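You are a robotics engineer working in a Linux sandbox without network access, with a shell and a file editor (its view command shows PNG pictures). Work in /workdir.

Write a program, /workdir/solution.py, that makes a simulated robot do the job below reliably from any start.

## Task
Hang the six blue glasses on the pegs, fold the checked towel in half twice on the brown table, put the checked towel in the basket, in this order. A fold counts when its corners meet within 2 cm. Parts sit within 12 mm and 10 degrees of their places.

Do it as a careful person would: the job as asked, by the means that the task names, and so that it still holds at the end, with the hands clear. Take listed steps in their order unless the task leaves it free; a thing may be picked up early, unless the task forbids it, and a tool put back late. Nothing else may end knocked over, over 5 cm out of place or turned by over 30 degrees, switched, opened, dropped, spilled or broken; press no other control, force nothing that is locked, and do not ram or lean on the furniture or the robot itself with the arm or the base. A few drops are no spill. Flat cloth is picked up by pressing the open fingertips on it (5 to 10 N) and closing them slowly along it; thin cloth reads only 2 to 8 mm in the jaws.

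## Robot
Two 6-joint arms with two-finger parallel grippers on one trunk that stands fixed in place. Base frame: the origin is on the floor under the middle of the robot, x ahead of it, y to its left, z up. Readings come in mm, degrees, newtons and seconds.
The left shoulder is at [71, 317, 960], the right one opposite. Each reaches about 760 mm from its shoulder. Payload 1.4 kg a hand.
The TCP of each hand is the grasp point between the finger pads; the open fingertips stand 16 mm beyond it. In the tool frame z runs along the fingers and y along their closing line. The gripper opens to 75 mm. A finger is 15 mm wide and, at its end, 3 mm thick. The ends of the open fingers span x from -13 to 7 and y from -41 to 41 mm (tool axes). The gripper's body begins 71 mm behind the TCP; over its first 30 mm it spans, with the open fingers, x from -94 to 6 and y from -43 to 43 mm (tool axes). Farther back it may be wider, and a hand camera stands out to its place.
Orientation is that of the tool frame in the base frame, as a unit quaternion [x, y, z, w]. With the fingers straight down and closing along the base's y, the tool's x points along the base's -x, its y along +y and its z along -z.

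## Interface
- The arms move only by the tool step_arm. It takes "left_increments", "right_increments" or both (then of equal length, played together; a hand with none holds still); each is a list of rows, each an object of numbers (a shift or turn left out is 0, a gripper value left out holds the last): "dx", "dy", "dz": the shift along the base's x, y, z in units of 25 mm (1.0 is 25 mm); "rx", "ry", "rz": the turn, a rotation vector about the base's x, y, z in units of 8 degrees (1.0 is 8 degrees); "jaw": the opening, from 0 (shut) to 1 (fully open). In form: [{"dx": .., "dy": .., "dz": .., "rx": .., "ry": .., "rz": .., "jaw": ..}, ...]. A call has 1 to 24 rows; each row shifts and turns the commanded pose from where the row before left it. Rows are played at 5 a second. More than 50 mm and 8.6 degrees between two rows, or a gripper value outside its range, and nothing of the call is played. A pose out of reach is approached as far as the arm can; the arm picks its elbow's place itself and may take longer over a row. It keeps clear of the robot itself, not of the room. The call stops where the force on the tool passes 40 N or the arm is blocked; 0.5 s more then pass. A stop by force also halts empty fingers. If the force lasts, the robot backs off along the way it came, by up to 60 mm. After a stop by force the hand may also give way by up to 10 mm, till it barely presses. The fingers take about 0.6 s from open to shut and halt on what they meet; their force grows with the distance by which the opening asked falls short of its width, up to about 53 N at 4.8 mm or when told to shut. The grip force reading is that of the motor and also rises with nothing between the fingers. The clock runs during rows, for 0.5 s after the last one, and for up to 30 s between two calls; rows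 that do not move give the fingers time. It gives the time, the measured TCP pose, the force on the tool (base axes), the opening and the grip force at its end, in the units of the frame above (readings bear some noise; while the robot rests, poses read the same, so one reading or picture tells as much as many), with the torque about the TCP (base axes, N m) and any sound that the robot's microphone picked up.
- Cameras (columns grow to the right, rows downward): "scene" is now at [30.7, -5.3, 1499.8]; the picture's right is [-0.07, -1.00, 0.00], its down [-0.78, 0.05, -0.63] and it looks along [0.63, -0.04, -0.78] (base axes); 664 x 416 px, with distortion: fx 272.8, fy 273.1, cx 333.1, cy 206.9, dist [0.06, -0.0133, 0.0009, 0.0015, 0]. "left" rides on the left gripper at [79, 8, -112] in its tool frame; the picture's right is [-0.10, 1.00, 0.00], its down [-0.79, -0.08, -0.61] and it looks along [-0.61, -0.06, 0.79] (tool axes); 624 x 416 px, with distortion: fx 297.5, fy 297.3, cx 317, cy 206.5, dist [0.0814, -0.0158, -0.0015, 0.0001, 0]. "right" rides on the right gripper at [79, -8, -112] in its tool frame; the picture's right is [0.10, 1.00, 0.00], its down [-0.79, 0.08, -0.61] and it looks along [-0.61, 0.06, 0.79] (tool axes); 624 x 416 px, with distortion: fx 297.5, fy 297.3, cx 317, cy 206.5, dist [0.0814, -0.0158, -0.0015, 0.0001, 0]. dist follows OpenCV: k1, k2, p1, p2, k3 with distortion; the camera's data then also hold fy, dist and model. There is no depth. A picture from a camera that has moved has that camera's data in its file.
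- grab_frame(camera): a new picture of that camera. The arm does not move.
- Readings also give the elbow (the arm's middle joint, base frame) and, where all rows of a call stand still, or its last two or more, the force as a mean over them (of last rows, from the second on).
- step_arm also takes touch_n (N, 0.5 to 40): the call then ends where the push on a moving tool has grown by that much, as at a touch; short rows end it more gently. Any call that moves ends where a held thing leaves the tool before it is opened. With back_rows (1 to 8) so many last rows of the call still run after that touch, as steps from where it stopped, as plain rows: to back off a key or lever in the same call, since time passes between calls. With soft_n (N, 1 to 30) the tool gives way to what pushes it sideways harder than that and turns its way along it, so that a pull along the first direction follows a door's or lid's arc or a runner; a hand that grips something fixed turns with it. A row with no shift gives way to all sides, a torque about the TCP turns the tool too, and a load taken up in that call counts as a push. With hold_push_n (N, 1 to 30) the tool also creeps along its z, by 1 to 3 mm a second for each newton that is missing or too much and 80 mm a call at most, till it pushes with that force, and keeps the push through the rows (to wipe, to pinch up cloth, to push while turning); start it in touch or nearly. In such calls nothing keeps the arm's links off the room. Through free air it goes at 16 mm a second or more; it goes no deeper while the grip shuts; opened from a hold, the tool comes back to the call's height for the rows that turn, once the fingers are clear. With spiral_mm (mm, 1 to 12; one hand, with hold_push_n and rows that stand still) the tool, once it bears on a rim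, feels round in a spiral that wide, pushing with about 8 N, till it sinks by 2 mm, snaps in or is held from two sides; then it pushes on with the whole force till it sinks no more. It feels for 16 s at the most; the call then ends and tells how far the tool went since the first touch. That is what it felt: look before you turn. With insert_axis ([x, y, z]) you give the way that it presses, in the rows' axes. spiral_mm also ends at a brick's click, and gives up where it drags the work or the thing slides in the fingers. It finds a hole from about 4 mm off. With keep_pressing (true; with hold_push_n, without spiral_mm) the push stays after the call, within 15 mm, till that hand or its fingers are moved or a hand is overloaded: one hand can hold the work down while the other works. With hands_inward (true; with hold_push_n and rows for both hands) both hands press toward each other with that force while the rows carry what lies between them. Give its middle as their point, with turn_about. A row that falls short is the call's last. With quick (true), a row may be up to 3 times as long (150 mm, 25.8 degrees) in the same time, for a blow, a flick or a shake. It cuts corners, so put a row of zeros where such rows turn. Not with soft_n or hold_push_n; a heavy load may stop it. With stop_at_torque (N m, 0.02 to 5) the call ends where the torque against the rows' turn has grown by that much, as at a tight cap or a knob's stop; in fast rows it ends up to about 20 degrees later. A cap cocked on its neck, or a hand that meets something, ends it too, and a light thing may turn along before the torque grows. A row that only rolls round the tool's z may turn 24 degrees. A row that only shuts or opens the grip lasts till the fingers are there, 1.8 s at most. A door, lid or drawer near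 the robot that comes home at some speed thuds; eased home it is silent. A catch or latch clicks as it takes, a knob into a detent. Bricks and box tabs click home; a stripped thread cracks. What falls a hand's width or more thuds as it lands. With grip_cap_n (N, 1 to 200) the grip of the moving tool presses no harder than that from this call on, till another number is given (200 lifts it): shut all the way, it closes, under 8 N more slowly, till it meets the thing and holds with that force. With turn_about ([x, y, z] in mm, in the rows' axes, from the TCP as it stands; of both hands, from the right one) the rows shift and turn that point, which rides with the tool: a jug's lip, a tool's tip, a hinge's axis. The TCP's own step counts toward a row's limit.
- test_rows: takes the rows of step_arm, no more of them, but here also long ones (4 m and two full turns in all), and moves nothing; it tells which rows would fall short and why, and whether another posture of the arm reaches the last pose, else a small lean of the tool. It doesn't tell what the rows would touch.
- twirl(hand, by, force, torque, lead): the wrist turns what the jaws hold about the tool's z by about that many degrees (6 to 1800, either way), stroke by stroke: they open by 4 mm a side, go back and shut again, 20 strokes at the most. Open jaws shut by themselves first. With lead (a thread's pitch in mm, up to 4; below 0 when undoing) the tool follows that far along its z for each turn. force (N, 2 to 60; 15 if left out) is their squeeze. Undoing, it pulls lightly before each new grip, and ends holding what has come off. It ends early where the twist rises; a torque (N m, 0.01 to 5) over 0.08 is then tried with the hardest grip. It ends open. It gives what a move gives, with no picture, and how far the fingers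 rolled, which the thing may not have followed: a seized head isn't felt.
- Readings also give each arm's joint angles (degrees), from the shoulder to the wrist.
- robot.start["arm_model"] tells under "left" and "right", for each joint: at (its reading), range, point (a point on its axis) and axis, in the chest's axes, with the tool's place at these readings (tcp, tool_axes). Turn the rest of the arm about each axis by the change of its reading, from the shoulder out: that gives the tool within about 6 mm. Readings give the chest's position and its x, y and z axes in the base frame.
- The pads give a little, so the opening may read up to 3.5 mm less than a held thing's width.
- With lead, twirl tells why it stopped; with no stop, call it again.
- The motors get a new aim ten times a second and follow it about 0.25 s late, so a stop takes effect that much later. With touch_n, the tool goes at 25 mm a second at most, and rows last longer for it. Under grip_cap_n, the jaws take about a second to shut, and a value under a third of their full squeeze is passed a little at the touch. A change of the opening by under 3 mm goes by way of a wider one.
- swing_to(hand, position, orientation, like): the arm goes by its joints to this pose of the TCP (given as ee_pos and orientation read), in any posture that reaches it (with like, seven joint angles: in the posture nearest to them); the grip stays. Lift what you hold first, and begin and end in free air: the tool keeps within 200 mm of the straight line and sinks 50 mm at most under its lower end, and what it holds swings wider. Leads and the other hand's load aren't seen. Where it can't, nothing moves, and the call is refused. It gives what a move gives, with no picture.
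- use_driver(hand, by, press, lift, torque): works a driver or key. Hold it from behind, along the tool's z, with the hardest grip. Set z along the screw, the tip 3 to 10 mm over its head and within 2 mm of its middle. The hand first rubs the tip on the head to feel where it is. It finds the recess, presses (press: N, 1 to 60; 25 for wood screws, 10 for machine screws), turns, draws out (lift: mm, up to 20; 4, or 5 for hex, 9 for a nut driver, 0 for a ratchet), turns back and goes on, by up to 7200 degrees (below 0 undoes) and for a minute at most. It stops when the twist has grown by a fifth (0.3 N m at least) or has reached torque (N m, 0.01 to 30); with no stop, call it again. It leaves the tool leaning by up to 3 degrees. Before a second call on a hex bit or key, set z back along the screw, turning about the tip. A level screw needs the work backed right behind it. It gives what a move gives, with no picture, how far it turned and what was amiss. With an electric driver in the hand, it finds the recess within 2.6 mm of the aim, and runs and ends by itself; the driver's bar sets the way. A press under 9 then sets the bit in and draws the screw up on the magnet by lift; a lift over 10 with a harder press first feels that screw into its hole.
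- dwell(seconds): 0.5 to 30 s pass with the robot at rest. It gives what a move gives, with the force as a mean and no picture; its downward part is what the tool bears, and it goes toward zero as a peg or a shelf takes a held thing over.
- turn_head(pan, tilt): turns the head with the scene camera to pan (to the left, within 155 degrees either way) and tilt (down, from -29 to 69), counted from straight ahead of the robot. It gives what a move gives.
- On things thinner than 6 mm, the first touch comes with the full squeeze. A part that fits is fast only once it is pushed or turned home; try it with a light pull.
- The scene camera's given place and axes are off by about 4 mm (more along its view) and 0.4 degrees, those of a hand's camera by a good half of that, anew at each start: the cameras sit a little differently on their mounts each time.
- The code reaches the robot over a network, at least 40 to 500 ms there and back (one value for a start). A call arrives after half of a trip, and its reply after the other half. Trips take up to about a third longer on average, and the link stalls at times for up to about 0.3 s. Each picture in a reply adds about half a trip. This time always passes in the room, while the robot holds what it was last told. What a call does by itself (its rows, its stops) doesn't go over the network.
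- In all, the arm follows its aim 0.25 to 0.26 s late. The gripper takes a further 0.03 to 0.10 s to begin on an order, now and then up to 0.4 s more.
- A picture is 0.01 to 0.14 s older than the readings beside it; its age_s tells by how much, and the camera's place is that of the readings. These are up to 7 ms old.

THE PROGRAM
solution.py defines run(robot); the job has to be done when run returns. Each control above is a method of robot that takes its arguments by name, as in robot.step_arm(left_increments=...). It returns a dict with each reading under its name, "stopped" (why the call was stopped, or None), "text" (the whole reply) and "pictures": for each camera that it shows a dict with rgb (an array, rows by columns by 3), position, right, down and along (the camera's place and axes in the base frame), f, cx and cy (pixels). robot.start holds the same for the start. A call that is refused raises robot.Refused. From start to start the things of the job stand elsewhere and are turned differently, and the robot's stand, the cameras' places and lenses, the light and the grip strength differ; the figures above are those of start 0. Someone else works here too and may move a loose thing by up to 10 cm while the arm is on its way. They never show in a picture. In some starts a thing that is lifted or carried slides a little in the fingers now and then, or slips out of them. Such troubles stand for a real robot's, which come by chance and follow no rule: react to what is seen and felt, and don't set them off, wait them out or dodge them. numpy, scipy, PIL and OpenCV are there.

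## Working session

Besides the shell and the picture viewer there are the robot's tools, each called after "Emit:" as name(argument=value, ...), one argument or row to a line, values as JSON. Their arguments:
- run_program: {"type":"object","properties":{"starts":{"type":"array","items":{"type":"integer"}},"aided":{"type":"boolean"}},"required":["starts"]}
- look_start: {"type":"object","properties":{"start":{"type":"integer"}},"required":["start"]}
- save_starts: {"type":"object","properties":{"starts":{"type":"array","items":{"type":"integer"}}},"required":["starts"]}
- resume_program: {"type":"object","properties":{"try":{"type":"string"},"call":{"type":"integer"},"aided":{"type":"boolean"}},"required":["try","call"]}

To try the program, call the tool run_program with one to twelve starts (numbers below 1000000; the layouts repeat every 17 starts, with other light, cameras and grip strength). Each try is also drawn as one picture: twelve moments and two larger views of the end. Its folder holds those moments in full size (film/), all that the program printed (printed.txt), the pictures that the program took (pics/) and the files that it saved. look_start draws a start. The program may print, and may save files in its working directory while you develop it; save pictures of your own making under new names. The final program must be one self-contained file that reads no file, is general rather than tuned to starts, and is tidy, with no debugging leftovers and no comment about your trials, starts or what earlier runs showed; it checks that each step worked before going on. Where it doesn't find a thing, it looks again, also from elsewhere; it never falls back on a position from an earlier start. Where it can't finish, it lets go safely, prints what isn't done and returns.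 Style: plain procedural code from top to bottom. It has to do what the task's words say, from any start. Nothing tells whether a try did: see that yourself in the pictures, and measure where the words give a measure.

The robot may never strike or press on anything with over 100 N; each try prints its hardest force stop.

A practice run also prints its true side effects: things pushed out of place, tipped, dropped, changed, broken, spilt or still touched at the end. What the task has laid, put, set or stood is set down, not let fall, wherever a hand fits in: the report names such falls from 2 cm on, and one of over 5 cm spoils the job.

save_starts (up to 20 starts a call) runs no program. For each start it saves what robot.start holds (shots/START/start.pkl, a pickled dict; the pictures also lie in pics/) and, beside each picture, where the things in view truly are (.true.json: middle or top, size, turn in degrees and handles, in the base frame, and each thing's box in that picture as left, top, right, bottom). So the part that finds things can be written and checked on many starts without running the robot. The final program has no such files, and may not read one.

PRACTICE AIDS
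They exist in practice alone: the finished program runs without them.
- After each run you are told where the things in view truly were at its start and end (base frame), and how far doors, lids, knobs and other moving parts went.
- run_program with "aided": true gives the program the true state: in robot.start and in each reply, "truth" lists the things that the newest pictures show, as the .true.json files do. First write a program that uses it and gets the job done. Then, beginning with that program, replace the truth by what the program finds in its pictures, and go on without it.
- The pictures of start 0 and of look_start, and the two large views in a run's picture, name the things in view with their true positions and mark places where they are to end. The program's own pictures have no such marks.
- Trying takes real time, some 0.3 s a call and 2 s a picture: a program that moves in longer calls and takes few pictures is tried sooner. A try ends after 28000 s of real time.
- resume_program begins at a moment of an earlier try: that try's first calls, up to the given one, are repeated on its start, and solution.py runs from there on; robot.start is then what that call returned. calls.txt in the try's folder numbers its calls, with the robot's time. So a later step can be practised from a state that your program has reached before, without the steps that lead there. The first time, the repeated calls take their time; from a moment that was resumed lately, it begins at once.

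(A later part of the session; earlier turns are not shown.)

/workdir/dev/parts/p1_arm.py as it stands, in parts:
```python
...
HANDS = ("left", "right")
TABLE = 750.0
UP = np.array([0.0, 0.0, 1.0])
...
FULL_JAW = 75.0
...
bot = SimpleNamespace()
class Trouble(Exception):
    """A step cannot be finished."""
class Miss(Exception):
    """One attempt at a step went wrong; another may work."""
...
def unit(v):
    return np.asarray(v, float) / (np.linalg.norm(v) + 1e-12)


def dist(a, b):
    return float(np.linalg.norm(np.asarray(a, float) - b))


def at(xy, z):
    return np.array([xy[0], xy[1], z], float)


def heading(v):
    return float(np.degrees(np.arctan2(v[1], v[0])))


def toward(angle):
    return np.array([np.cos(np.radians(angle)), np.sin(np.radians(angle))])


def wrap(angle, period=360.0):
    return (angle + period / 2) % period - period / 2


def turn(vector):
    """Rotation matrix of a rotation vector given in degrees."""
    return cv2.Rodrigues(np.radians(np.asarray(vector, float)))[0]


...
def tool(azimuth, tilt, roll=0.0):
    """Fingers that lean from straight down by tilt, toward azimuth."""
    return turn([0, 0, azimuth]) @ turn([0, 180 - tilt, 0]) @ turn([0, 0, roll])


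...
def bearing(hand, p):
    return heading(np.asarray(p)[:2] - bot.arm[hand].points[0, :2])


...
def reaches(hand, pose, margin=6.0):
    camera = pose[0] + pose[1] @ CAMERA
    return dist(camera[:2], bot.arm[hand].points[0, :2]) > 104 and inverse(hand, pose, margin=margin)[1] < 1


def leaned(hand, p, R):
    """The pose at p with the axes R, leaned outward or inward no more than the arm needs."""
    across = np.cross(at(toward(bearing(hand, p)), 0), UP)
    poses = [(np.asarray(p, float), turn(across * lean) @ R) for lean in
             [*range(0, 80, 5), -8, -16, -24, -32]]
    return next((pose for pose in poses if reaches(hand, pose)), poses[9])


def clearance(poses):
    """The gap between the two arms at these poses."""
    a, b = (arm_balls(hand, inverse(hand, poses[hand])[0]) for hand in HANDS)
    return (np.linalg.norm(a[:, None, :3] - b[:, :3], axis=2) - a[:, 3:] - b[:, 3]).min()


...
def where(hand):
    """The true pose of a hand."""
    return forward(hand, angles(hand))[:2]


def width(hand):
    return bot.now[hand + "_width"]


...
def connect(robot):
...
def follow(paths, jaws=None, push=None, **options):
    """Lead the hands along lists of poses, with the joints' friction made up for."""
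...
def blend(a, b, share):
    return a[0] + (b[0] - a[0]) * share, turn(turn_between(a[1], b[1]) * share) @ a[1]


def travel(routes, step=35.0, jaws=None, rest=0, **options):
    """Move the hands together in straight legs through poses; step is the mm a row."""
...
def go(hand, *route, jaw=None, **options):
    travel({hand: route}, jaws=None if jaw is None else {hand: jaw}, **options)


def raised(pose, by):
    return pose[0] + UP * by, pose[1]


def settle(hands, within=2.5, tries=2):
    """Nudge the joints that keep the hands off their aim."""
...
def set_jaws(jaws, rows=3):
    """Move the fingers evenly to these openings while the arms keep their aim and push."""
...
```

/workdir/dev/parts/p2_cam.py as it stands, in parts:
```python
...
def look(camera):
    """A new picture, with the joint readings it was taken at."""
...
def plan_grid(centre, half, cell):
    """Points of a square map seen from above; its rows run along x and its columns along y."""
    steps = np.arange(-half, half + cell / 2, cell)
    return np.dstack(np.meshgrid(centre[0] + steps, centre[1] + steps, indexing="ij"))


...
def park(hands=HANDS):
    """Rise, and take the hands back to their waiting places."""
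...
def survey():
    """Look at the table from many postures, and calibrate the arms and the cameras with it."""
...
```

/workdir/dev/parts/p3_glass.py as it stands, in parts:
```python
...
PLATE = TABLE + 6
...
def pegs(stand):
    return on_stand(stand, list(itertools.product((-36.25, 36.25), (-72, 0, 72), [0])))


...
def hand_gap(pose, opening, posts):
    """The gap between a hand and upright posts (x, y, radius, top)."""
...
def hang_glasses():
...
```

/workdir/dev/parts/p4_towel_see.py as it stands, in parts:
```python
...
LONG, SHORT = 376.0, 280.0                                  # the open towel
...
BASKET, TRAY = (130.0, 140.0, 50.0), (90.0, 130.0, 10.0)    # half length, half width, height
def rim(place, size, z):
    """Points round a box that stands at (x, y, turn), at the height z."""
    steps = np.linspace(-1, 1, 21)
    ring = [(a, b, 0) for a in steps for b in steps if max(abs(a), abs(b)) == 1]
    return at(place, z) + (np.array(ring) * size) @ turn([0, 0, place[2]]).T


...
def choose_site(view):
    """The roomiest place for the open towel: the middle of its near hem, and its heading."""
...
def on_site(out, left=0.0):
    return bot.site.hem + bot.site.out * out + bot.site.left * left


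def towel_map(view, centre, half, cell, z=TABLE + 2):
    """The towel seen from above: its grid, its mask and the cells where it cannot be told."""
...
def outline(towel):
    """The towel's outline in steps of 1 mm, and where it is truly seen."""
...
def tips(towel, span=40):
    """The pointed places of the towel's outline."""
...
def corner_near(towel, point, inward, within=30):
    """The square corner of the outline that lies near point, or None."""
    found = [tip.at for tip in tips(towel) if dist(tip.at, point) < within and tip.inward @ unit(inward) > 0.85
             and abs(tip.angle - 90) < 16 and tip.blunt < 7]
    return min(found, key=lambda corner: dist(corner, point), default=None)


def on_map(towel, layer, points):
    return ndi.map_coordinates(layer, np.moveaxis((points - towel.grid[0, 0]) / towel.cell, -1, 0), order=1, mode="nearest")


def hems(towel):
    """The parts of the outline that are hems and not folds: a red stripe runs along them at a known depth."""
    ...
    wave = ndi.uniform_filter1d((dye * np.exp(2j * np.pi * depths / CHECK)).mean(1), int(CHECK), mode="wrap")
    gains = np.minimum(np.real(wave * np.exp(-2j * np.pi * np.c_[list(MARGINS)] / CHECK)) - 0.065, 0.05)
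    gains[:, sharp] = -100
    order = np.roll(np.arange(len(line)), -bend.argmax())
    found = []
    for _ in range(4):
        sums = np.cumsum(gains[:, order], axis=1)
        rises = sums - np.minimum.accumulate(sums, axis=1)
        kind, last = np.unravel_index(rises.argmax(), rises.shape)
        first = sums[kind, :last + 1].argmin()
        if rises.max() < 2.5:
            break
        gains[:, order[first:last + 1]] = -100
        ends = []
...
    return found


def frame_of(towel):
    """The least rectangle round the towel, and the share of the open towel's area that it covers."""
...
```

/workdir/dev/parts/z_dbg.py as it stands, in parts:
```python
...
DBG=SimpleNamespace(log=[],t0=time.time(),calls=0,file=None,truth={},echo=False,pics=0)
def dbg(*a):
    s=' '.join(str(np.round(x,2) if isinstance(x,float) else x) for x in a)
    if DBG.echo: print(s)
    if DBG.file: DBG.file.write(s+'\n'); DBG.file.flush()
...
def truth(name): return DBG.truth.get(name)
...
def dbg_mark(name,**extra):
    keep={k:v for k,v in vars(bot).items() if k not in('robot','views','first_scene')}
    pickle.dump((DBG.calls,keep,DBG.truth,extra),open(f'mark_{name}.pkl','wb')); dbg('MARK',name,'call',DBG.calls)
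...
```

View /workdir/dev/m1.png

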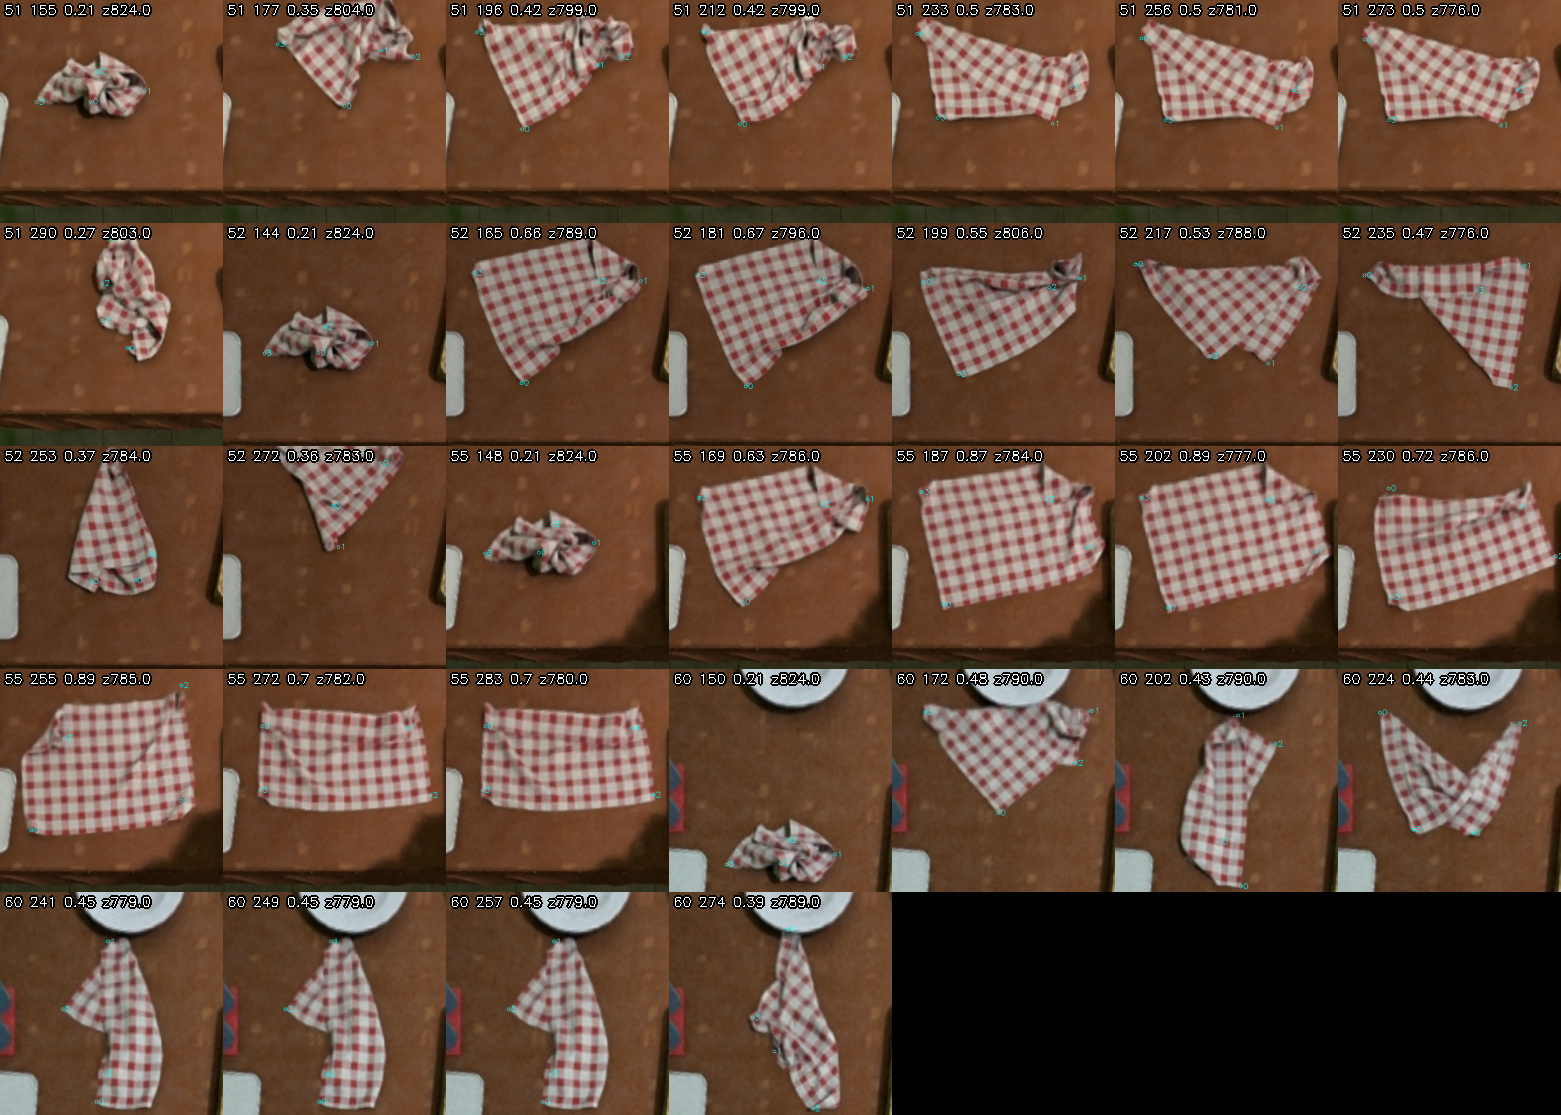

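```bash
cd /workdir/dev; cp parts/p5_towel_hold.py old_p5.txt
python3 - <<'E'
import re
p='parts/p4_towel_see.py'; s=open(p).read()
s=s.replace('''        before, after = (min(gaps % len(line), default=99) for gaps in (order[first] - sharp, sharp - order[last]))
        steps = np.arange(first - (before if before < 55 else 0), last + (after if after < 55 else 0) + 1)
        steps = order[steps % len(line)]
        found.append(SimpleNamespace(line=line[steps], inward=inward[steps], cornered=(before < 55, after < 55),
                                     clearness=rises.max() / len(steps) / 0.05, kind=kind))
    return found
''','''        ends = []
        for end, way in ((first, -1), (last, 1)):
            gap = min(way * (sharp - order[end]) % len(line), default=999)
            onward = bend.take(order[end] + way * np.arange(gap + 1), mode="wrap")
            ends.append(end + way * gap * (gap < 55 or (gap < 120 and onward.min() > -14)))
        steps = order[np.arange(ends[0], ends[1] + 1) % len(line)]
        found.append(SimpleNamespace(line=line[steps], inward=inward[steps], clearness=rises.max() / len(steps) / 0.05,
                                     cornered=np.isin(steps[[0, -1]], sharp)))
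    return found
''').replace("kind, last = np.unravel_index","kind, last = np.unravel_index")
open(p,'w').write(s)
E
cat > parts/p5_towel_hold.py <<'E'


# ---------------------------------------------------------------- taking hold of the towel

PRESS = 7.0                                     # newtons on the fingertips while they pinch
OPENING = 40.0                                  # of the fingers before a pinch
FINGER_MIDDLE = np.array([-6.0, 0.0, 0.0])      # middle of the fingers' ends, from the fingertips
SIDES = {"left": 1, "right": -1}


def see_towel():
    """The towel in a new picture of the scene camera, with the hands out of the way."""
    park()
    view = look("scene")
    choose_site(view)
    return towel_map(view, on_site(150), 345, 1.5)


def finger_room(pose, opening):
    """The gap between a hand and the hung glasses, the basket's wall or the table."""
    posts = [(*foot[:2], 28, PLATE + 95) for foot in pegs(bot.stands[-1])]
    posts += [(x, y, 3, z) for x, y, z in rim(bot.basket, BASKET, TABLE + BASKET[2])]
    return hand_gap(pose, opening, posts)


def finger_pose(point, z, R):
    return at(point, z) - R @ FINGER_MIDDLE * (1, 1, 0), R


def backed(pose):
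    return pose[0] - 90 * pose[1][:, 2], pose[1]


def can_pinch(hand, point, R, opening):
    pose = finger_pose(point, TABLE, R)
    return reaches(hand, pose) and reaches(hand, backed(pose)) and finger_room(pose, opening) > 0


def pinch_ways(hand, point, closing, opening=OPENING, askew=90):
    """Ways to pinch at point, as (cost, axes); the jaws should close along the given line."""
    ways = []
    for angle in range(0, 360, 15):
        azimuth = heading(closing) - 90 + angle
        yaw = wrap(azimuth - bearing(hand, point))
        if abs(yaw) > 112 or abs(wrap(angle, 180)) > askew:
            continue
        for tilts in ((0, 5, 10, 15, -8, -15), (22, 30), (38, 45, 50)):
            tilt = next((tilt for tilt in tilts if can_pinch(hand, point, tool(azimuth, tilt), opening)), None)
            if tilt is not None:
                cost = (wrap(angle, 180) / 50) ** 2 + abs(tilt) / 50 + (yaw / 130) ** 2
                ways.append((cost, tool(azimuth, tilt)))
    return sorted(ways, key=lambda way: way[0])


def pairs_of_poses(points, ways):
    """Poses of both hands at their points that keep the arms clear of each other, cheapest first."""
    for two in sorted(itertools.product(*ways.values()), key=lambda two: two[0][0] + two[1][0])[:150]:
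        poses = {hand: finger_pose(points[hand], TABLE, R) for hand, (_, R) in zip(ways, two)}
        if clearance(poses) > 22 and clearance({hand: backed(pose) for hand, pose in poses.items()}) > 20:
            yield poses


def move_through(*stages, **options):
    travel({hand: [stage[hand] for stage in stages] for hand in stages[0]}, **options)


def lifted(poses, by):
    return {hand: raised(pose, by) for hand, pose in poses.items()}


def aims(hands):
    return {hand: bot.arm[hand].aim for hand in hands}


def hover_over(poses, opening=OPENING, half=130):
    """Bring the open hands over their poses on the table, and look."""
    routes = {}
    for hand, pose in poses.items():
        p, R = backed(pose)
        routes[hand] = [leaned(hand, at(p, 890), R) if bot.arm[hand].aim[0][2] > 880 else (p, R), (p, R)]
    travel(routes, step=44, jaws={hand: opening for hand in poses}, rest=2)
    return {hand: towel_map(look(hand), p[:2], half, 1.0) for hand, (p, R) in poses.items()}


def slide_jaws(shifts, opening, press, rows=8):
    """Open or close the fingers while the hands shift along the table."""
    shares = np.r_[np.arange(1, rows + 1) / rows, 1]
    paths = {}
    for hand, (p, R) in aims(shifts).items():
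        paths[hand] = [(p + at(shifts[hand], 0) * share, R @ turn([0, 0, 0.1 * (row % 2)]))
                       for row, share in enumerate(shares)]
    follow(paths, push={hand: -UP * press for hand in shifts},
           jaws={hand: np.clip(width(hand) + (opening - width(hand)) * shares, 0, FULL_JAW) for hand in shifts})


def bear_down(poses, press):
    move_through(lifted(poses, 45), lifted(poses, 16), step=20, rest=2)
    settle(poses, within=3.5, tries=1)
    move_through(poses, step=6)
    follow({hand: [pose] * 3 for hand, pose in poses.items()}, push={hand: -UP * press for hand in poses})


def pinch(poses, shifts=None, press=PRESS):
    """Press the open fingertips on the cloth, close them slowly and lift it a little."""
    bear_down(poses, press)
    for hand in poses: bot.spy and look(hand)  #DBG
    slide_jaws(shifts or {hand: np.zeros(2) for hand in poses}, 0, press)
    follow({hand: [raised(pose, by) for by in (0, 0, 3, 8, 16, 24, 24)] for hand, pose in aims(poses).items()})
    for hand in poses: bot.spy and look(hand)  #DBG
    dbg("PINCH", {hand: width(hand) for hand in poses})  #DBG
    if not all(map(holds, poses)):
        raise Miss("the fingers did not catch the towel")


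def holds(hand):
    return 0.5 < width(hand) < 25


def withdraw(hands):
    """Take the open fingers up off the cloth."""
    move_through(lifted(aims(hands), 36), {hand: leaned(hand, *raised(pose, 90)) for hand, pose in aims(hands).items()},
                 step=18)


def let_go(hands, opening=40):
    set_jaws({hand: opening for hand in hands}, rows=4)
    withdraw(hands)


def abreast(out, height, span, axes):
    """Poses of the hands side by side, span apart, over the site."""
    return {hand: leaned(hand, *finger_pose(on_site(out, SIDES[hand] * span / 2), TABLE + height, R))
            for hand, R in axes.items()}


# ---------------------------------------------------------------- spreading the towel

RUN_UP = 75.0       # how far a towel is dragged while it is laid out, which rolls out tucked hems
OVERHANG = 48.0     # a pinch any nearer to a corner leaves a crease that does not hang out


def hem_pairs(towel):
    """The ends of each hem as two places to lift the towel by, with their merit."""
    for hem in hems(towel):
        count = len(hem.line)
        first, last = (min(int(OVERHANG) + 10 * bot.along if cornered else 15, count // 2) for cornered in hem.cornered)
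        ends = [first, count - 1 - last]
        span = dist(*hem.line[ends])
        if span > 135:
            inward = [unit(hem.inward[max(i - 12, 0):i + 13].mean(0)) for i in ends]
            merit = (min(count, bot.wanted) * min(hem.clearness + 0.35, 1) * (span / (ends[1] - ends[0])) ** 3
                     + 45 * sum(hem.cornered) - 0.25 * (hem.line[:, 0].mean() - bot.site.hem[0]))
            yield merit, [SimpleNamespace(at=hem.line[i] + way * 18, inward=way, on_hem=True) for i, way in zip(ends, inward)]


def outer_places(towel):
    """The tips and the outermost places of the outline."""
    line = outline(towel)[0]
    found = [(tip.at, tip.inward, tip.angle < 105) for tip in tips(towel)]
    for angle in heading(frame_of(towel).along) + np.arange(0, 360, 45):
        point = line[(line @ toward(angle)).argmax()]
        if all(dist(point, other[0]) > 45 for other in found):
            found.append((point, -toward(angle), False))
    return [SimpleNamespace(at=point + inward * (OVERHANG + 8 if pointed else 20), inward=inward, on_hem=False, edge=point)
            for point, inward, pointed in found]


def outer_pairs(towel):
    for a, b in itertools.combinations(outer_places(towel), 2):
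        if dist(a.at, b.at) > 135:
            yield 0.3 * dist(a.edge, b.edge) + 6 * bot.dice.normal(), [a, b]


def closing_line(place):
    return np.array([-place.inward[1], place.inward[0]]) if place.on_hem and bot.along else place.inward


def plan_lift(poses):
    """Stages that take both hands from the table to hang side by side, and the axes they carry with."""
    a, b = (poses[hand][0] for hand in HANDS)
    span, swing = dist(a, b) - 12, wrap(bot.site.yaw + 90 - heading(a - b))
    start, end = (a + b) / 2, at(on_site(20 - bot.site.spare), TABLE + LONG)
    twists = {hand: np.clip(wrap(heading(R[:, 1]) - 90 + swing - bot.site.yaw), -90, 90) for hand, (_, R) in poses.items()}
    for kept, lean in itertools.product((1, 0.5, 0), (0, 14, 28)):
        axes = {hand: turn(at(bot.site.out, 0) * -SIDES[hand] * lean) @ tool(bot.site.yaw + twists[hand] * kept, 0)
                for hand in HANDS}
        later = [abreast(*place, span, axes) for place in ((-bot.site.spare - RUN_UP, LONG - 20), (far_end(SHORT), 25))]
        if not all(map(feasible, later)):
            continue
        for rises in ((0.12, 0.35, 0.6, 0.8, 1), (0.07, 0.1, 0.2, 0.5, 1)):
            stages = []
            for share, rise in zip((0, 0.25, 0.5, 0.75, 1), rises):
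                middle = start + (end - start) * (share, share, rise)
                half = at(toward(heading(a - b) + swing * share), 0) * span / 2
                stages.append({hand: leaned(hand, middle + SIDES[hand] * half, blend(poses[hand], (end, axes[hand]), share)[1])
                               for hand in HANDS})
            if all(map(feasible, stages)):
                dbg("lift: span", span, "swing", swing, "twists", np.round(list(twists.values())), "kept", kept, "lean", lean)  #DBG
                return stages, axes
    return None


def feasible(poses):
    return (all(reaches(hand, pose) and finger_room(pose, 0) > 3 for hand, pose in poses.items())
            and clearance(poses) > 13)


def choose_pair(towel):
    """Two places to lift the towel by, and the hands' poses there; None if no pair will do."""
    pairs = sorted([*hem_pairs(towel), *outer_pairs(towel)], key=lambda pair: -pair[0])
    dbg("pairs", [(round(m), p[0].on_hem, np.round([p[0].at, p[1].at]).tolist()) for m, p in pairs[:4]])  #DBG
    for _, pair in pairs[:8]:
        pair = sorted(pair, key=lambda place: -place.at[1])
        for places in [pair, pair[::-1]] if pair[0].at[1] - pair[1].at[1] < 90 else [pair]:
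            places = dict(zip(HANDS, places))
            ways = {hand: pinch_ways(hand, place.at, closing_line(place))[:18] for hand, place in places.items()}
            for poses in itertools.islice(pairs_of_poses({hand: place.at for hand, place in places.items()}, ways), 4):
                if plan_lift(poses):
                    dbg("chosen", _)  #DBG
                    return places, poses
    return None


def choose_one(towel):
    """One place to lift the towel by, and the pose of a hand there."""
    for place in bot.dice.permutation(outer_places(towel)):
        for hand in HANDS if place.at[1] > 0 else HANDS[::-1]:
            for _, R in pinch_ways(hand, place.at, place.inward):
                return {hand: place}, {hand: finger_pose(place.at, TABLE, R)}
    raise Trouble("the towel is out of reach")


def pinch_middle(towel, place, closing):
    """Where to put the fingers, near the chosen place, so that both bear on the cloth."""
    cloth = towel.mask | (towel.unknown & ((towel.grid - place.at) @ place.inward > 5))
    depth = (ndi.distance_transform_edt(cloth) - ndi.distance_transform_edt(~cloth)) * towel.cell
    middles = plan_grid(place.at, 40, 2.0).reshape(-1, 2)
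    offsets = middles - place.at
    cost = np.linalg.norm(offsets, axis=1) + 0.6 * place.on_hem * offsets @ place.inward
    for side, edge in itertools.product((-1, 1), (-5, 5)):
        fingers = middles + side * closing * (OPENING / 2 + 2) + edge * np.array([closing[1], -closing[0]])
        cost += 2 * np.maximum(7 - on_map(towel, depth, fingers), 0) + 2 * np.maximum(bot.edge + 14 - fingers[:, 0], 0)
    dbg("middle", place.at, middles[cost.argmin()] - place.at, "cost", cost.min())  #DBG
    if cost.min() > 90:
        raise Miss("the towel is not where it was")
    return middles[cost.argmin()]


def take_hold(places, poses):
    """Pinch the chosen places, after a look from close by; the cloth between two hands stays put."""
    shifts = {}
    for hand, towel in hover_over(poses).items():
        R = poses[hand][1]
        closing = unit(R[:2, 1])
        poses[hand] = finger_pose(pinch_middle(towel, places[hand], closing), TABLE, R)
        toward_other = unit(sum(place.at - places[hand].at for place in places.values()))
        shifts[hand] = closing * (closing @ toward_other) * OPENING / 2
        dbg("TRY", hand, "askew", wrap(heading(R[:, 1]) - heading(places[hand].inward), 180), "tilt", np.degrees(np.arccos(min(1, -R[2, 2]))))  #DBG
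    if len(poses) == 2 and clearance({hand: (p + at(shifts[hand], 0), R) for hand, (p, R) in poses.items()}) < 10:
        shifts = None
    pinch(poses, shifts)


def stretch(span, axes):
    """Part the hands till the towel between them is taut. Gives their span."""
    first = span
    while span < 440 and all(map(holds, HANDS)):
        gap = dist(*(pose[0] for pose in aims(HANDS).values())) - dist(where("left")[0], where("right")[0])
        dbg("stretch", span, gap)  #DBG
        if gap > 11:
            return max(span - gap - 6, first - 10)
        span += 26
        move_through(abreast(20 - bot.site.spare, LONG, span, axes), step=10, rest=2)
    return first


def far_end(length):
    return min(length - 22, 655 - bot.site.hem[0])


def lay_out(length, span, axes):
    """Lay the hanging towel out over the site, away from the robot, and let it go."""
    far, run_up = far_end(length), bot.site.spare + (RUN_UP if span else 0)
    move_through(abreast(-run_up, length - 8, span, axes), step=28)
    move_through(abreast(0.47 * length, 0.62 * length, span, axes), abreast(far - 35, length - far + 45, span, axes),
                 abreast(far, 22, span, axes), step=22, rest=1)
    let_go(axes)


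def lay_out_by_one(hand):
    p, R = bot.arm[hand].aim
    axes = {hand: tool(bot.site.yaw, 0)}
    go(hand, leaned(hand, at(p, max(p[2], 900)), R), abreast(20 - bot.site.spare, LONG + 50, 0, axes)[hand], step=28)
    lay_out(LONG, 0, axes)


def recover():
    """After a miss: lay down what a hand still holds, and clear the table."""
    try:
        carrying = [hand for hand in HANDS if holds(hand) and where(hand)[0][2] > TABLE + 60]
        for hand in carrying[:1]:
            other = HANDS[hand == "left"]
            set_jaws({other: OPENING})
            park([other])
            lay_out_by_one(hand)
    except Miss:
        pass
    try:
        set_jaws({hand: OPENING for hand in HANDS}, rows=5)
        withdraw([hand for hand in HANDS if where(hand)[0][2] < 860] or HANDS)
    except Miss:
        pass
    park()


def spread_once(towel, by_one):
    """Lift the towel by two places, or by one, and lay it out."""
    places, poses = (not by_one and choose_pair(towel)) or choose_one(towel)
    take_hold(places, poses)
    if len(poses) == 1:
        return lay_out_by_one(*poses)
    plan = plan_lift(aims(HANDS))
    if not plan:
        raise Miss("the arms are in each other's way")
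    stages, axes = plan
    move_through(*stages, step=28, rest=2)
    span = stretch(dist(*(pose[0] for pose in stages[-1].values())), axes)
    bot.spy and look("scene")  #DBG
    lay_out(LONG if span < 205 else SHORT + 15 * (not places["left"].on_hem), span, axes)
E
cat > e8.py <<'E'

# ---- fold experiments
def pick(*options): return options[bot.dice.integers(len(options))]
def true_corners(): return np.array(truth('checked towel')['own_corners'])
def score(label):
    t=truth('checked towel')
    if t:
        c=true_corners(); d=lambda i,j:round(dist(c[i],c[j]))
        dbg('SCORE',label,'t',bot.now['clock'],'03',d(0,3),'12',d(1,2),'01',d(0,1),'32',d(3,2),'02',d(0,2),'13',d(1,3),'open',t['lies_open'],'top',t['top_z'])
def hem_axes(corners):
    along=unit(corners['left']-corners['right']); return along,np.array([along[1],-along[0]])
def near_corners(towel,size,least):
    f=frame_of(towel); dbg('frame',f.long,f.short,'area',f.area,'filled',f.filled,heading(f.across))
    if f.area<least: return None
    T=[t for t in tips(towel) if abs(t.angle-90)<16 and t.blunt<7]
    for a,b in itertools.permutations(T,2):
        along=unit(a.at-b.at); out=np.array([along[1],-along[0]])
        if along[1]>0.9 and abs(dist(a.at,b.at)-size)<14 and a.inward@unit(out-along)>0.9 and b.inward@unit(out+along)>0.9 and min(a.at[0],b.at[0])>bot.edge+8:
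            dbg('near corners',a.at,b.at,dist(a.at,b.at)); return dict(left=a.at,right=b.at)
def spread_towel(size,least,rounds):
    areas=[]
    for _ in range(rounds):
        if bot.now['clock']>BUDGET: break
        try:
            towel=see_towel(); score('seen')
            corners=near_corners(towel,size,least)
            if corners: return corners
            areas.append(frame_of(towel).area)
            stuck=len(areas)>2 and max(areas[-3:])<min(0.7,areas[-3]+0.05)
            areas=[] if stuck else areas
            bot.along=pick(0,1); dbg('VARIANT spread along',bot.along)
            spread_once(towel,stuck)
        except Miss as miss:
            dbg('MISS',miss); recover()
    raise Trouble('the towel does not lie open')
def both_poses(spots,closing,opening):
    poses=next(pairs_of_poses(spots,{h:pinch_ways(h,spots[h],closing,opening,0) for h in HANDS}),None)
    if not poses: raise Miss('no room')
    dbg('tilts',[round(tilt_of(R)) for _,R in poses.values()],[round(heading(R[:,1])-90) for _,R in poses.values()])
    return poses
def tilt_of(R): return np.degrees(np.arccos(min(1,-R[2,2])))
def closer(seen,corners):
    along,out=hem_axes(corners); new={}
    for h in HANDS:
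        c=[corner_near(seen[k],corners[h],out-SIDES[h]*along) for k in (h,HANDS[h=='left'])]
        dbg('close',h,corners[h],c); new[h]=next((x for x in c if x is not None),corners[h])
    return new
def fold_rib(corners,length):
    over,press,opening,inset=pick(42,55),pick(0,3,3),pick(30,40),8
    dbg('VARIANT fold1 rib over',over,'press',press,'opening',opening,'length',length)
    def spots(corners):
        along,out=hem_axes(corners)
        return {h:corners[h]-SIDES[h]*along*over+out*(inset+opening/2) for h in HANDS}
    poses=both_poses(spots(corners),hem_axes(corners)[1],opening)
    corners=closer(hover_over(poses,opening,330),corners); along,out=hem_axes(corners)
    pinch({h:finger_pose(p,TABLE,poses[h][1]) for h,p in spots(corners).items()})
    span=dist(*corners.values())-2*over-3; L=length-inset-opening
    axes={h:turn([0,0,bot.site.yaw-heading(out)])@R for h,(_,R) in poses.items()}
    go2=lambda *P,**k:move_through(*[abreast(*p,span,axes) for p in P],**k)
    go2((40,140),(10,L+40),(-RUN_UP,L+15),step=25)
    go2((.49*L,.66*L),(.58*L,.47*L),step=20,rest=2)
    seen={c:towel_map(look(c),on_site(30),260,1.5) for c in ('scene',)+HANDS}; size=LONG+SHORT-length; below={}
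    t=true_corners(); t=t[np.argsort(t[:,2])[:2],:2]; t=dict(zip(HANDS,t[np.argsort(-t[:,1])]))
    for h in HANDS:
        inward=bot.site.out-SIDES[h]*bot.site.left
        c=[corner_near(seen[k],on_site(0,SIDES[h]*size/2),inward,70) for k in (h,HANDS[h=='left'],'scene')]
        dbg('below',h,'truth',t[h]-7*inward,'site',on_site(0,SIDES[h]*size/2),[None if x is None else x-t[h]+7*inward for x in c])
        below[h]=t[h]-7*inward
    dbg('trailing hem',dist(*below.values()),size)
    along,out=hem_axes(below); centre=(below['left']+below['right'])/2
    def above(ahead,height):
        return {h:leaned(h,*finger_pose(centre+SIDES[h]*along*(span+3)/2+out*(inset+opening+ahead),TABLE+height,turn([0,0,heading(out)-bot.site.yaw])@axes[h])) for h in HANDS}
    move_through(above(.2*L,.3*L),above(.06*L,.14*L),above(0,16),step=14,rest=2); settle(HANDS,within=3.5,tries=1)
    move_through(above(0,2 if press else 7),step=6,rest=1); look('left'); look('right')
    slide_jaws({h:-out*opening/2 for h in HANDS},opening+4,press)
    look('left'); look('right'); withdraw(HANDS); look('left'); look('right')
def fold_middles(corners,length):
    opening=pick(40,55); dbg('VARIANT fold1 middles',opening)
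    along,out=hem_axes(corners); depth=16
    spots={h:corners[h]+out*length/2-SIDES[h]*along*depth for h in HANDS}
    poses=both_poses(spots,out,opening); seen=hover_over(poses,opening,220)
    for h in HANDS:
        a=corner_near(seen[h],corners[h],out-SIDES[h]*along); b=corner_near(seen[h],corners[h]+out*length,-out-SIDES[h]*along)
        dbg('close',h,a,b,corners[h],None if a is None or b is None else dist(a,b))
        if a is not None: spots[h]+=a-corners[h]
    pinch({h:finger_pose(spots[h],TABLE,poses[h][1]) for h in HANDS})
    span=dist(*spots.values())-4; L=(length-opening)/2
    axes={h:turn([0,0,bot.site.yaw-heading(out)])@R for h,(_,R) in poses.items()}
    go2=lambda *P,**k:move_through(*[abreast(*p,span,axes) for p in P],**k)
    move_through(lifted(aims(HANDS),50),abreast(length/2+20,L+35,span,axes),abreast(L+85,L+15,span,axes),step=20,rest=1); look('scene')
    go2((L*.55+30,.62*L),(50,32),(30,12),step=14,rest=2); look('left'); look('right')
    let_go(HANDS,30); look('left'); look('right')
def pairs_true():
    c=true_corners(); P=min(([(0,3),(1,2)],[(0,1),(3,2)]),key=lambda P:sum(dist(c[i],c[j]) for i,j in P))
    return [sorted((c[i],c[j]),key=lambda p:p[2]) for i,j in P]
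def nudge():
    P=pairs_true(); low,top=max(P,key=lambda p:dist(*p)); d=(low-top)[:2]
    if not 9<np.linalg.norm(d)<45: return
    mid=np.array(truth('checked towel')['centre'][:2]); spot=top[:2]+np.sign(mid-top[:2])*22; press=pick(1.5,4)
    h='left' if top[1]>mid[1] else 'right'; ways=pinch_ways(h,spot,toward(bearing(h,spot)+90),0)
    dbg('VARIANT nudge',press,'low',low,'top',top)
    pose=finger_pose(spot,TABLE+2,ways[0][1]); hover_over({h:pose},0); bear_down({h:pose},press)
    slide_jaws({h:d*1.1},0,press); withdraw([h]); look(h); dbg('after',pairs_true()); score('nudged')
def strip(towel):
    f=frame_of(towel); dbg('strip',f.long,f.short,f.filled,heading(f.across),f.middle)
    c=true_corners()[:,:2].mean(0); dbg('middle off',(f.middle-c)@f.along)
    return f
def best_hand(points,closing,opening):
    ways=[]
    for h in HANDS:
        W=[pinch_ways(h,p,closing,opening,0) for p in points]
        if all(W): ways.append((max(w[0][0] for w in W),h,[w[0][1] for w in W]))
    if not ways: raise Miss('no hand')
    return min(ways,key=lambda w:w[0])[1:]
def fold_end(f):
    inset,press,opening=pick(8,-4),pick(0,3),40; dbg('VARIANT fold2 end inset',inset,'press',press)
    a=f.middle+f.along*(f.long/2-2-inset-opening/2); b=f.middle-f.along*(f.long/2-2-inset-opening)
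    h,(R0,R1)=best_hand([a,b],f.along,opening)
    hover_over({h:finger_pose(a,TABLE,R0)},opening)
    pinch({h:finger_pose(a,TABLE,R0)},{h:-f.along*opening/2}); a=a-f.along*opening/2; L=dist(a,b)
    def above(share,height): return leaned(h,*finger_pose(a+(b-a)*share,TABLE+height,blend((a,R0),(a,R1),share)[1]))
    go(h,above(.15,.22*L),above(.35,.36*L),above(.5,.4*L),step=16,rest=2); look('scene'); look(h)
    go(h,above(.75,.32*L),above(.93,.16*L),above(1,20),step=14,rest=2); settle([h],within=3.5,tries=1)
    go(h,above(1,4 if press else 10),step=6,rest=1); look(h)
    slide_jaws({h:-f.along*opening/2},opening+4,press); look(h); withdraw([h]); look(h)
def lay_sideways(poses,f,L):
    def above(left,height,lean=0):
        return {h:leaned(h,at(p[:2]+f.along*left,TABLE+height),turn(at(f.across,0)*lean)@R) for h,(p,R) in poses.items()}
    move_through(above(0,L*.6),above(15,L+35),above(L/2+45,L+15),step=20,rest=1); look('scene')
    lean=15*(len(poses)==1)
    move_through(above(-10,.62*L,lean),above(-L/2,38,lean),above(-L/2-20,14,lean),step=14,rest=2)
    for h in poses: look(h)
def fold_centre(f):
    opening,press=pick(45,65),pick(7,11); dbg('VARIANT fold2 centre',opening,press)
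    h,(R,_,_)=best_hand([f.middle,f.middle+f.along*100,f.middle-f.along*90],f.along,opening)
    pose=finger_pose(f.middle,TABLE+2,R); g=frame_of(hover_over({h:pose},opening,240)[h]); dbg('close',g.middle-f.middle,g.long,g.short)
    pinch({h:pose},None,press)
    lay_sideways({h:pose},f,(f.long-opening)/2); let_go([h],34); look(h)
def fold_two(f):
    inset=pick(-4,8); dbg('VARIANT fold2 two inset',inset)
    for order in (1,-1):
        way={h:f.across*SIDES[h]*order for h in HANDS}
        spots={h:f.middle+way[h]*(f.short/2-2-inset-OPENING/2) for h in HANDS}
        W={h:pinch_ways(h,spots[h],f.across,OPENING,30) for h in HANDS}
        poses=next(pairs_of_poses(spots,W),None)
        if poses: break
    else: dbg('no room for two'); return fold_centre(f)
    hover_over(poses); pinch(poses)
    lay_sideways(poses,f,f.long/2-8); let_go(HANDS,30); look('left')
def into_basket(towel,spine):
    """spine: +1 if the thick fold is on the left"""
    f=frame_of(towel); h='right'; inset=pick(-7,-7,8); opening=56; dbg('VARIANT basket inset',inset,'spine',spine,f.long,f.short,f.filled)
    along,out=(f.along,f.across) if abs(f.along[1])>0.7 else (f.across*np.sign(f.across[1]),f.along*np.sign(f.along[0]))
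    half=np.abs((f.corners-f.middle)@np.c_[along,out]).max(0)
    spot=f.middle-along*(half[0]-2-inset-opening/2)
    ways=pinch_ways(h,spot,along,opening,15)
    if not ways: raise Miss('no way')
    R=ways[0][1]; hover_over({h:finger_pose(spot,TABLE,R)},opening)
    pinch({h:finger_pose(spot,TABLE+1,R)},{h:along*opening/2})
    length=2*half[0]-inset-opening+8
    yaw=-90+wrap(bot.basket[2],90); way=toward(yaw); R1=tool(yaw+90,0)
    end=bot.basket[:2]+way*(half[0]-35)
    def above(back,height): return leaned(h,at(end-way*back,TABLE+height),R1)
    p=bot.arm[h].aim[0]
    go(h,leaned(h,at(p[:2]+along*40,TABLE+100),R),leaned(h,at(p[:2]+along*60,TABLE+length+70),R),above(length+50,length+75),step=20,rest=1); look('scene')
    go(h,above(length+30,length+15),above(.45*length,.62*length),above(20,42),above(0,20),step=14,rest=2); look(h)
    let_go([h],30); look(h)
BUDGET=640
def run(robot):
    connect(robot); bot.spy=False; bot.dice=np.random.default_rng(int(robot.start['pictures']['scene']['f']*10))
    survey(); park()
    try: hang_glasses(); print('glasses done')
    except Trouble as t: print(t)
    dbg_mark('glasses'); plan=pick('Xr','Yr','Ym'); dbg('VARIANT plan',plan)
    bot.wanted,length=(SHORT,LONG) if plan=='Xr' else (LONG,SHORT)
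    for trial in range(3):
        try:
            bot.spy=False; corners=spread_towel(bot.wanted,0.88 if plan=='Ym' else 0.75,8); dbg_mark(f'open{trial}'); bot.spy=True
            (fold_middles if plan=='Ym' else fold_rib)(corners,length)
            towel=see_towel(); score('fold1'); dbg('pairs',pairs_true()); dbg_mark(f'folded{trial}')
            if max(dist(*p) for p in pairs_true())>70: continue
            nudge(); towel=see_towel()
            how=pick(fold_end,fold_centre,fold_centre,*[fold_two]*2*(plan=='Xr')); how(strip(towel))
            towel=see_towel(); score('fold2'); dbg_mark(f'twice{trial}')
            into_basket(towel,1 if how==fold_end else -1); see_towel(); score('basket'); return
        except Miss as m: dbg('MISS',m); recover()
        except Trouble as t: print(t); return
E
sed -i 's/\[h.kind\]/[0]/' t_hem2.py; python3 t_hem2.py 1 3
```

```text
(no output)
```

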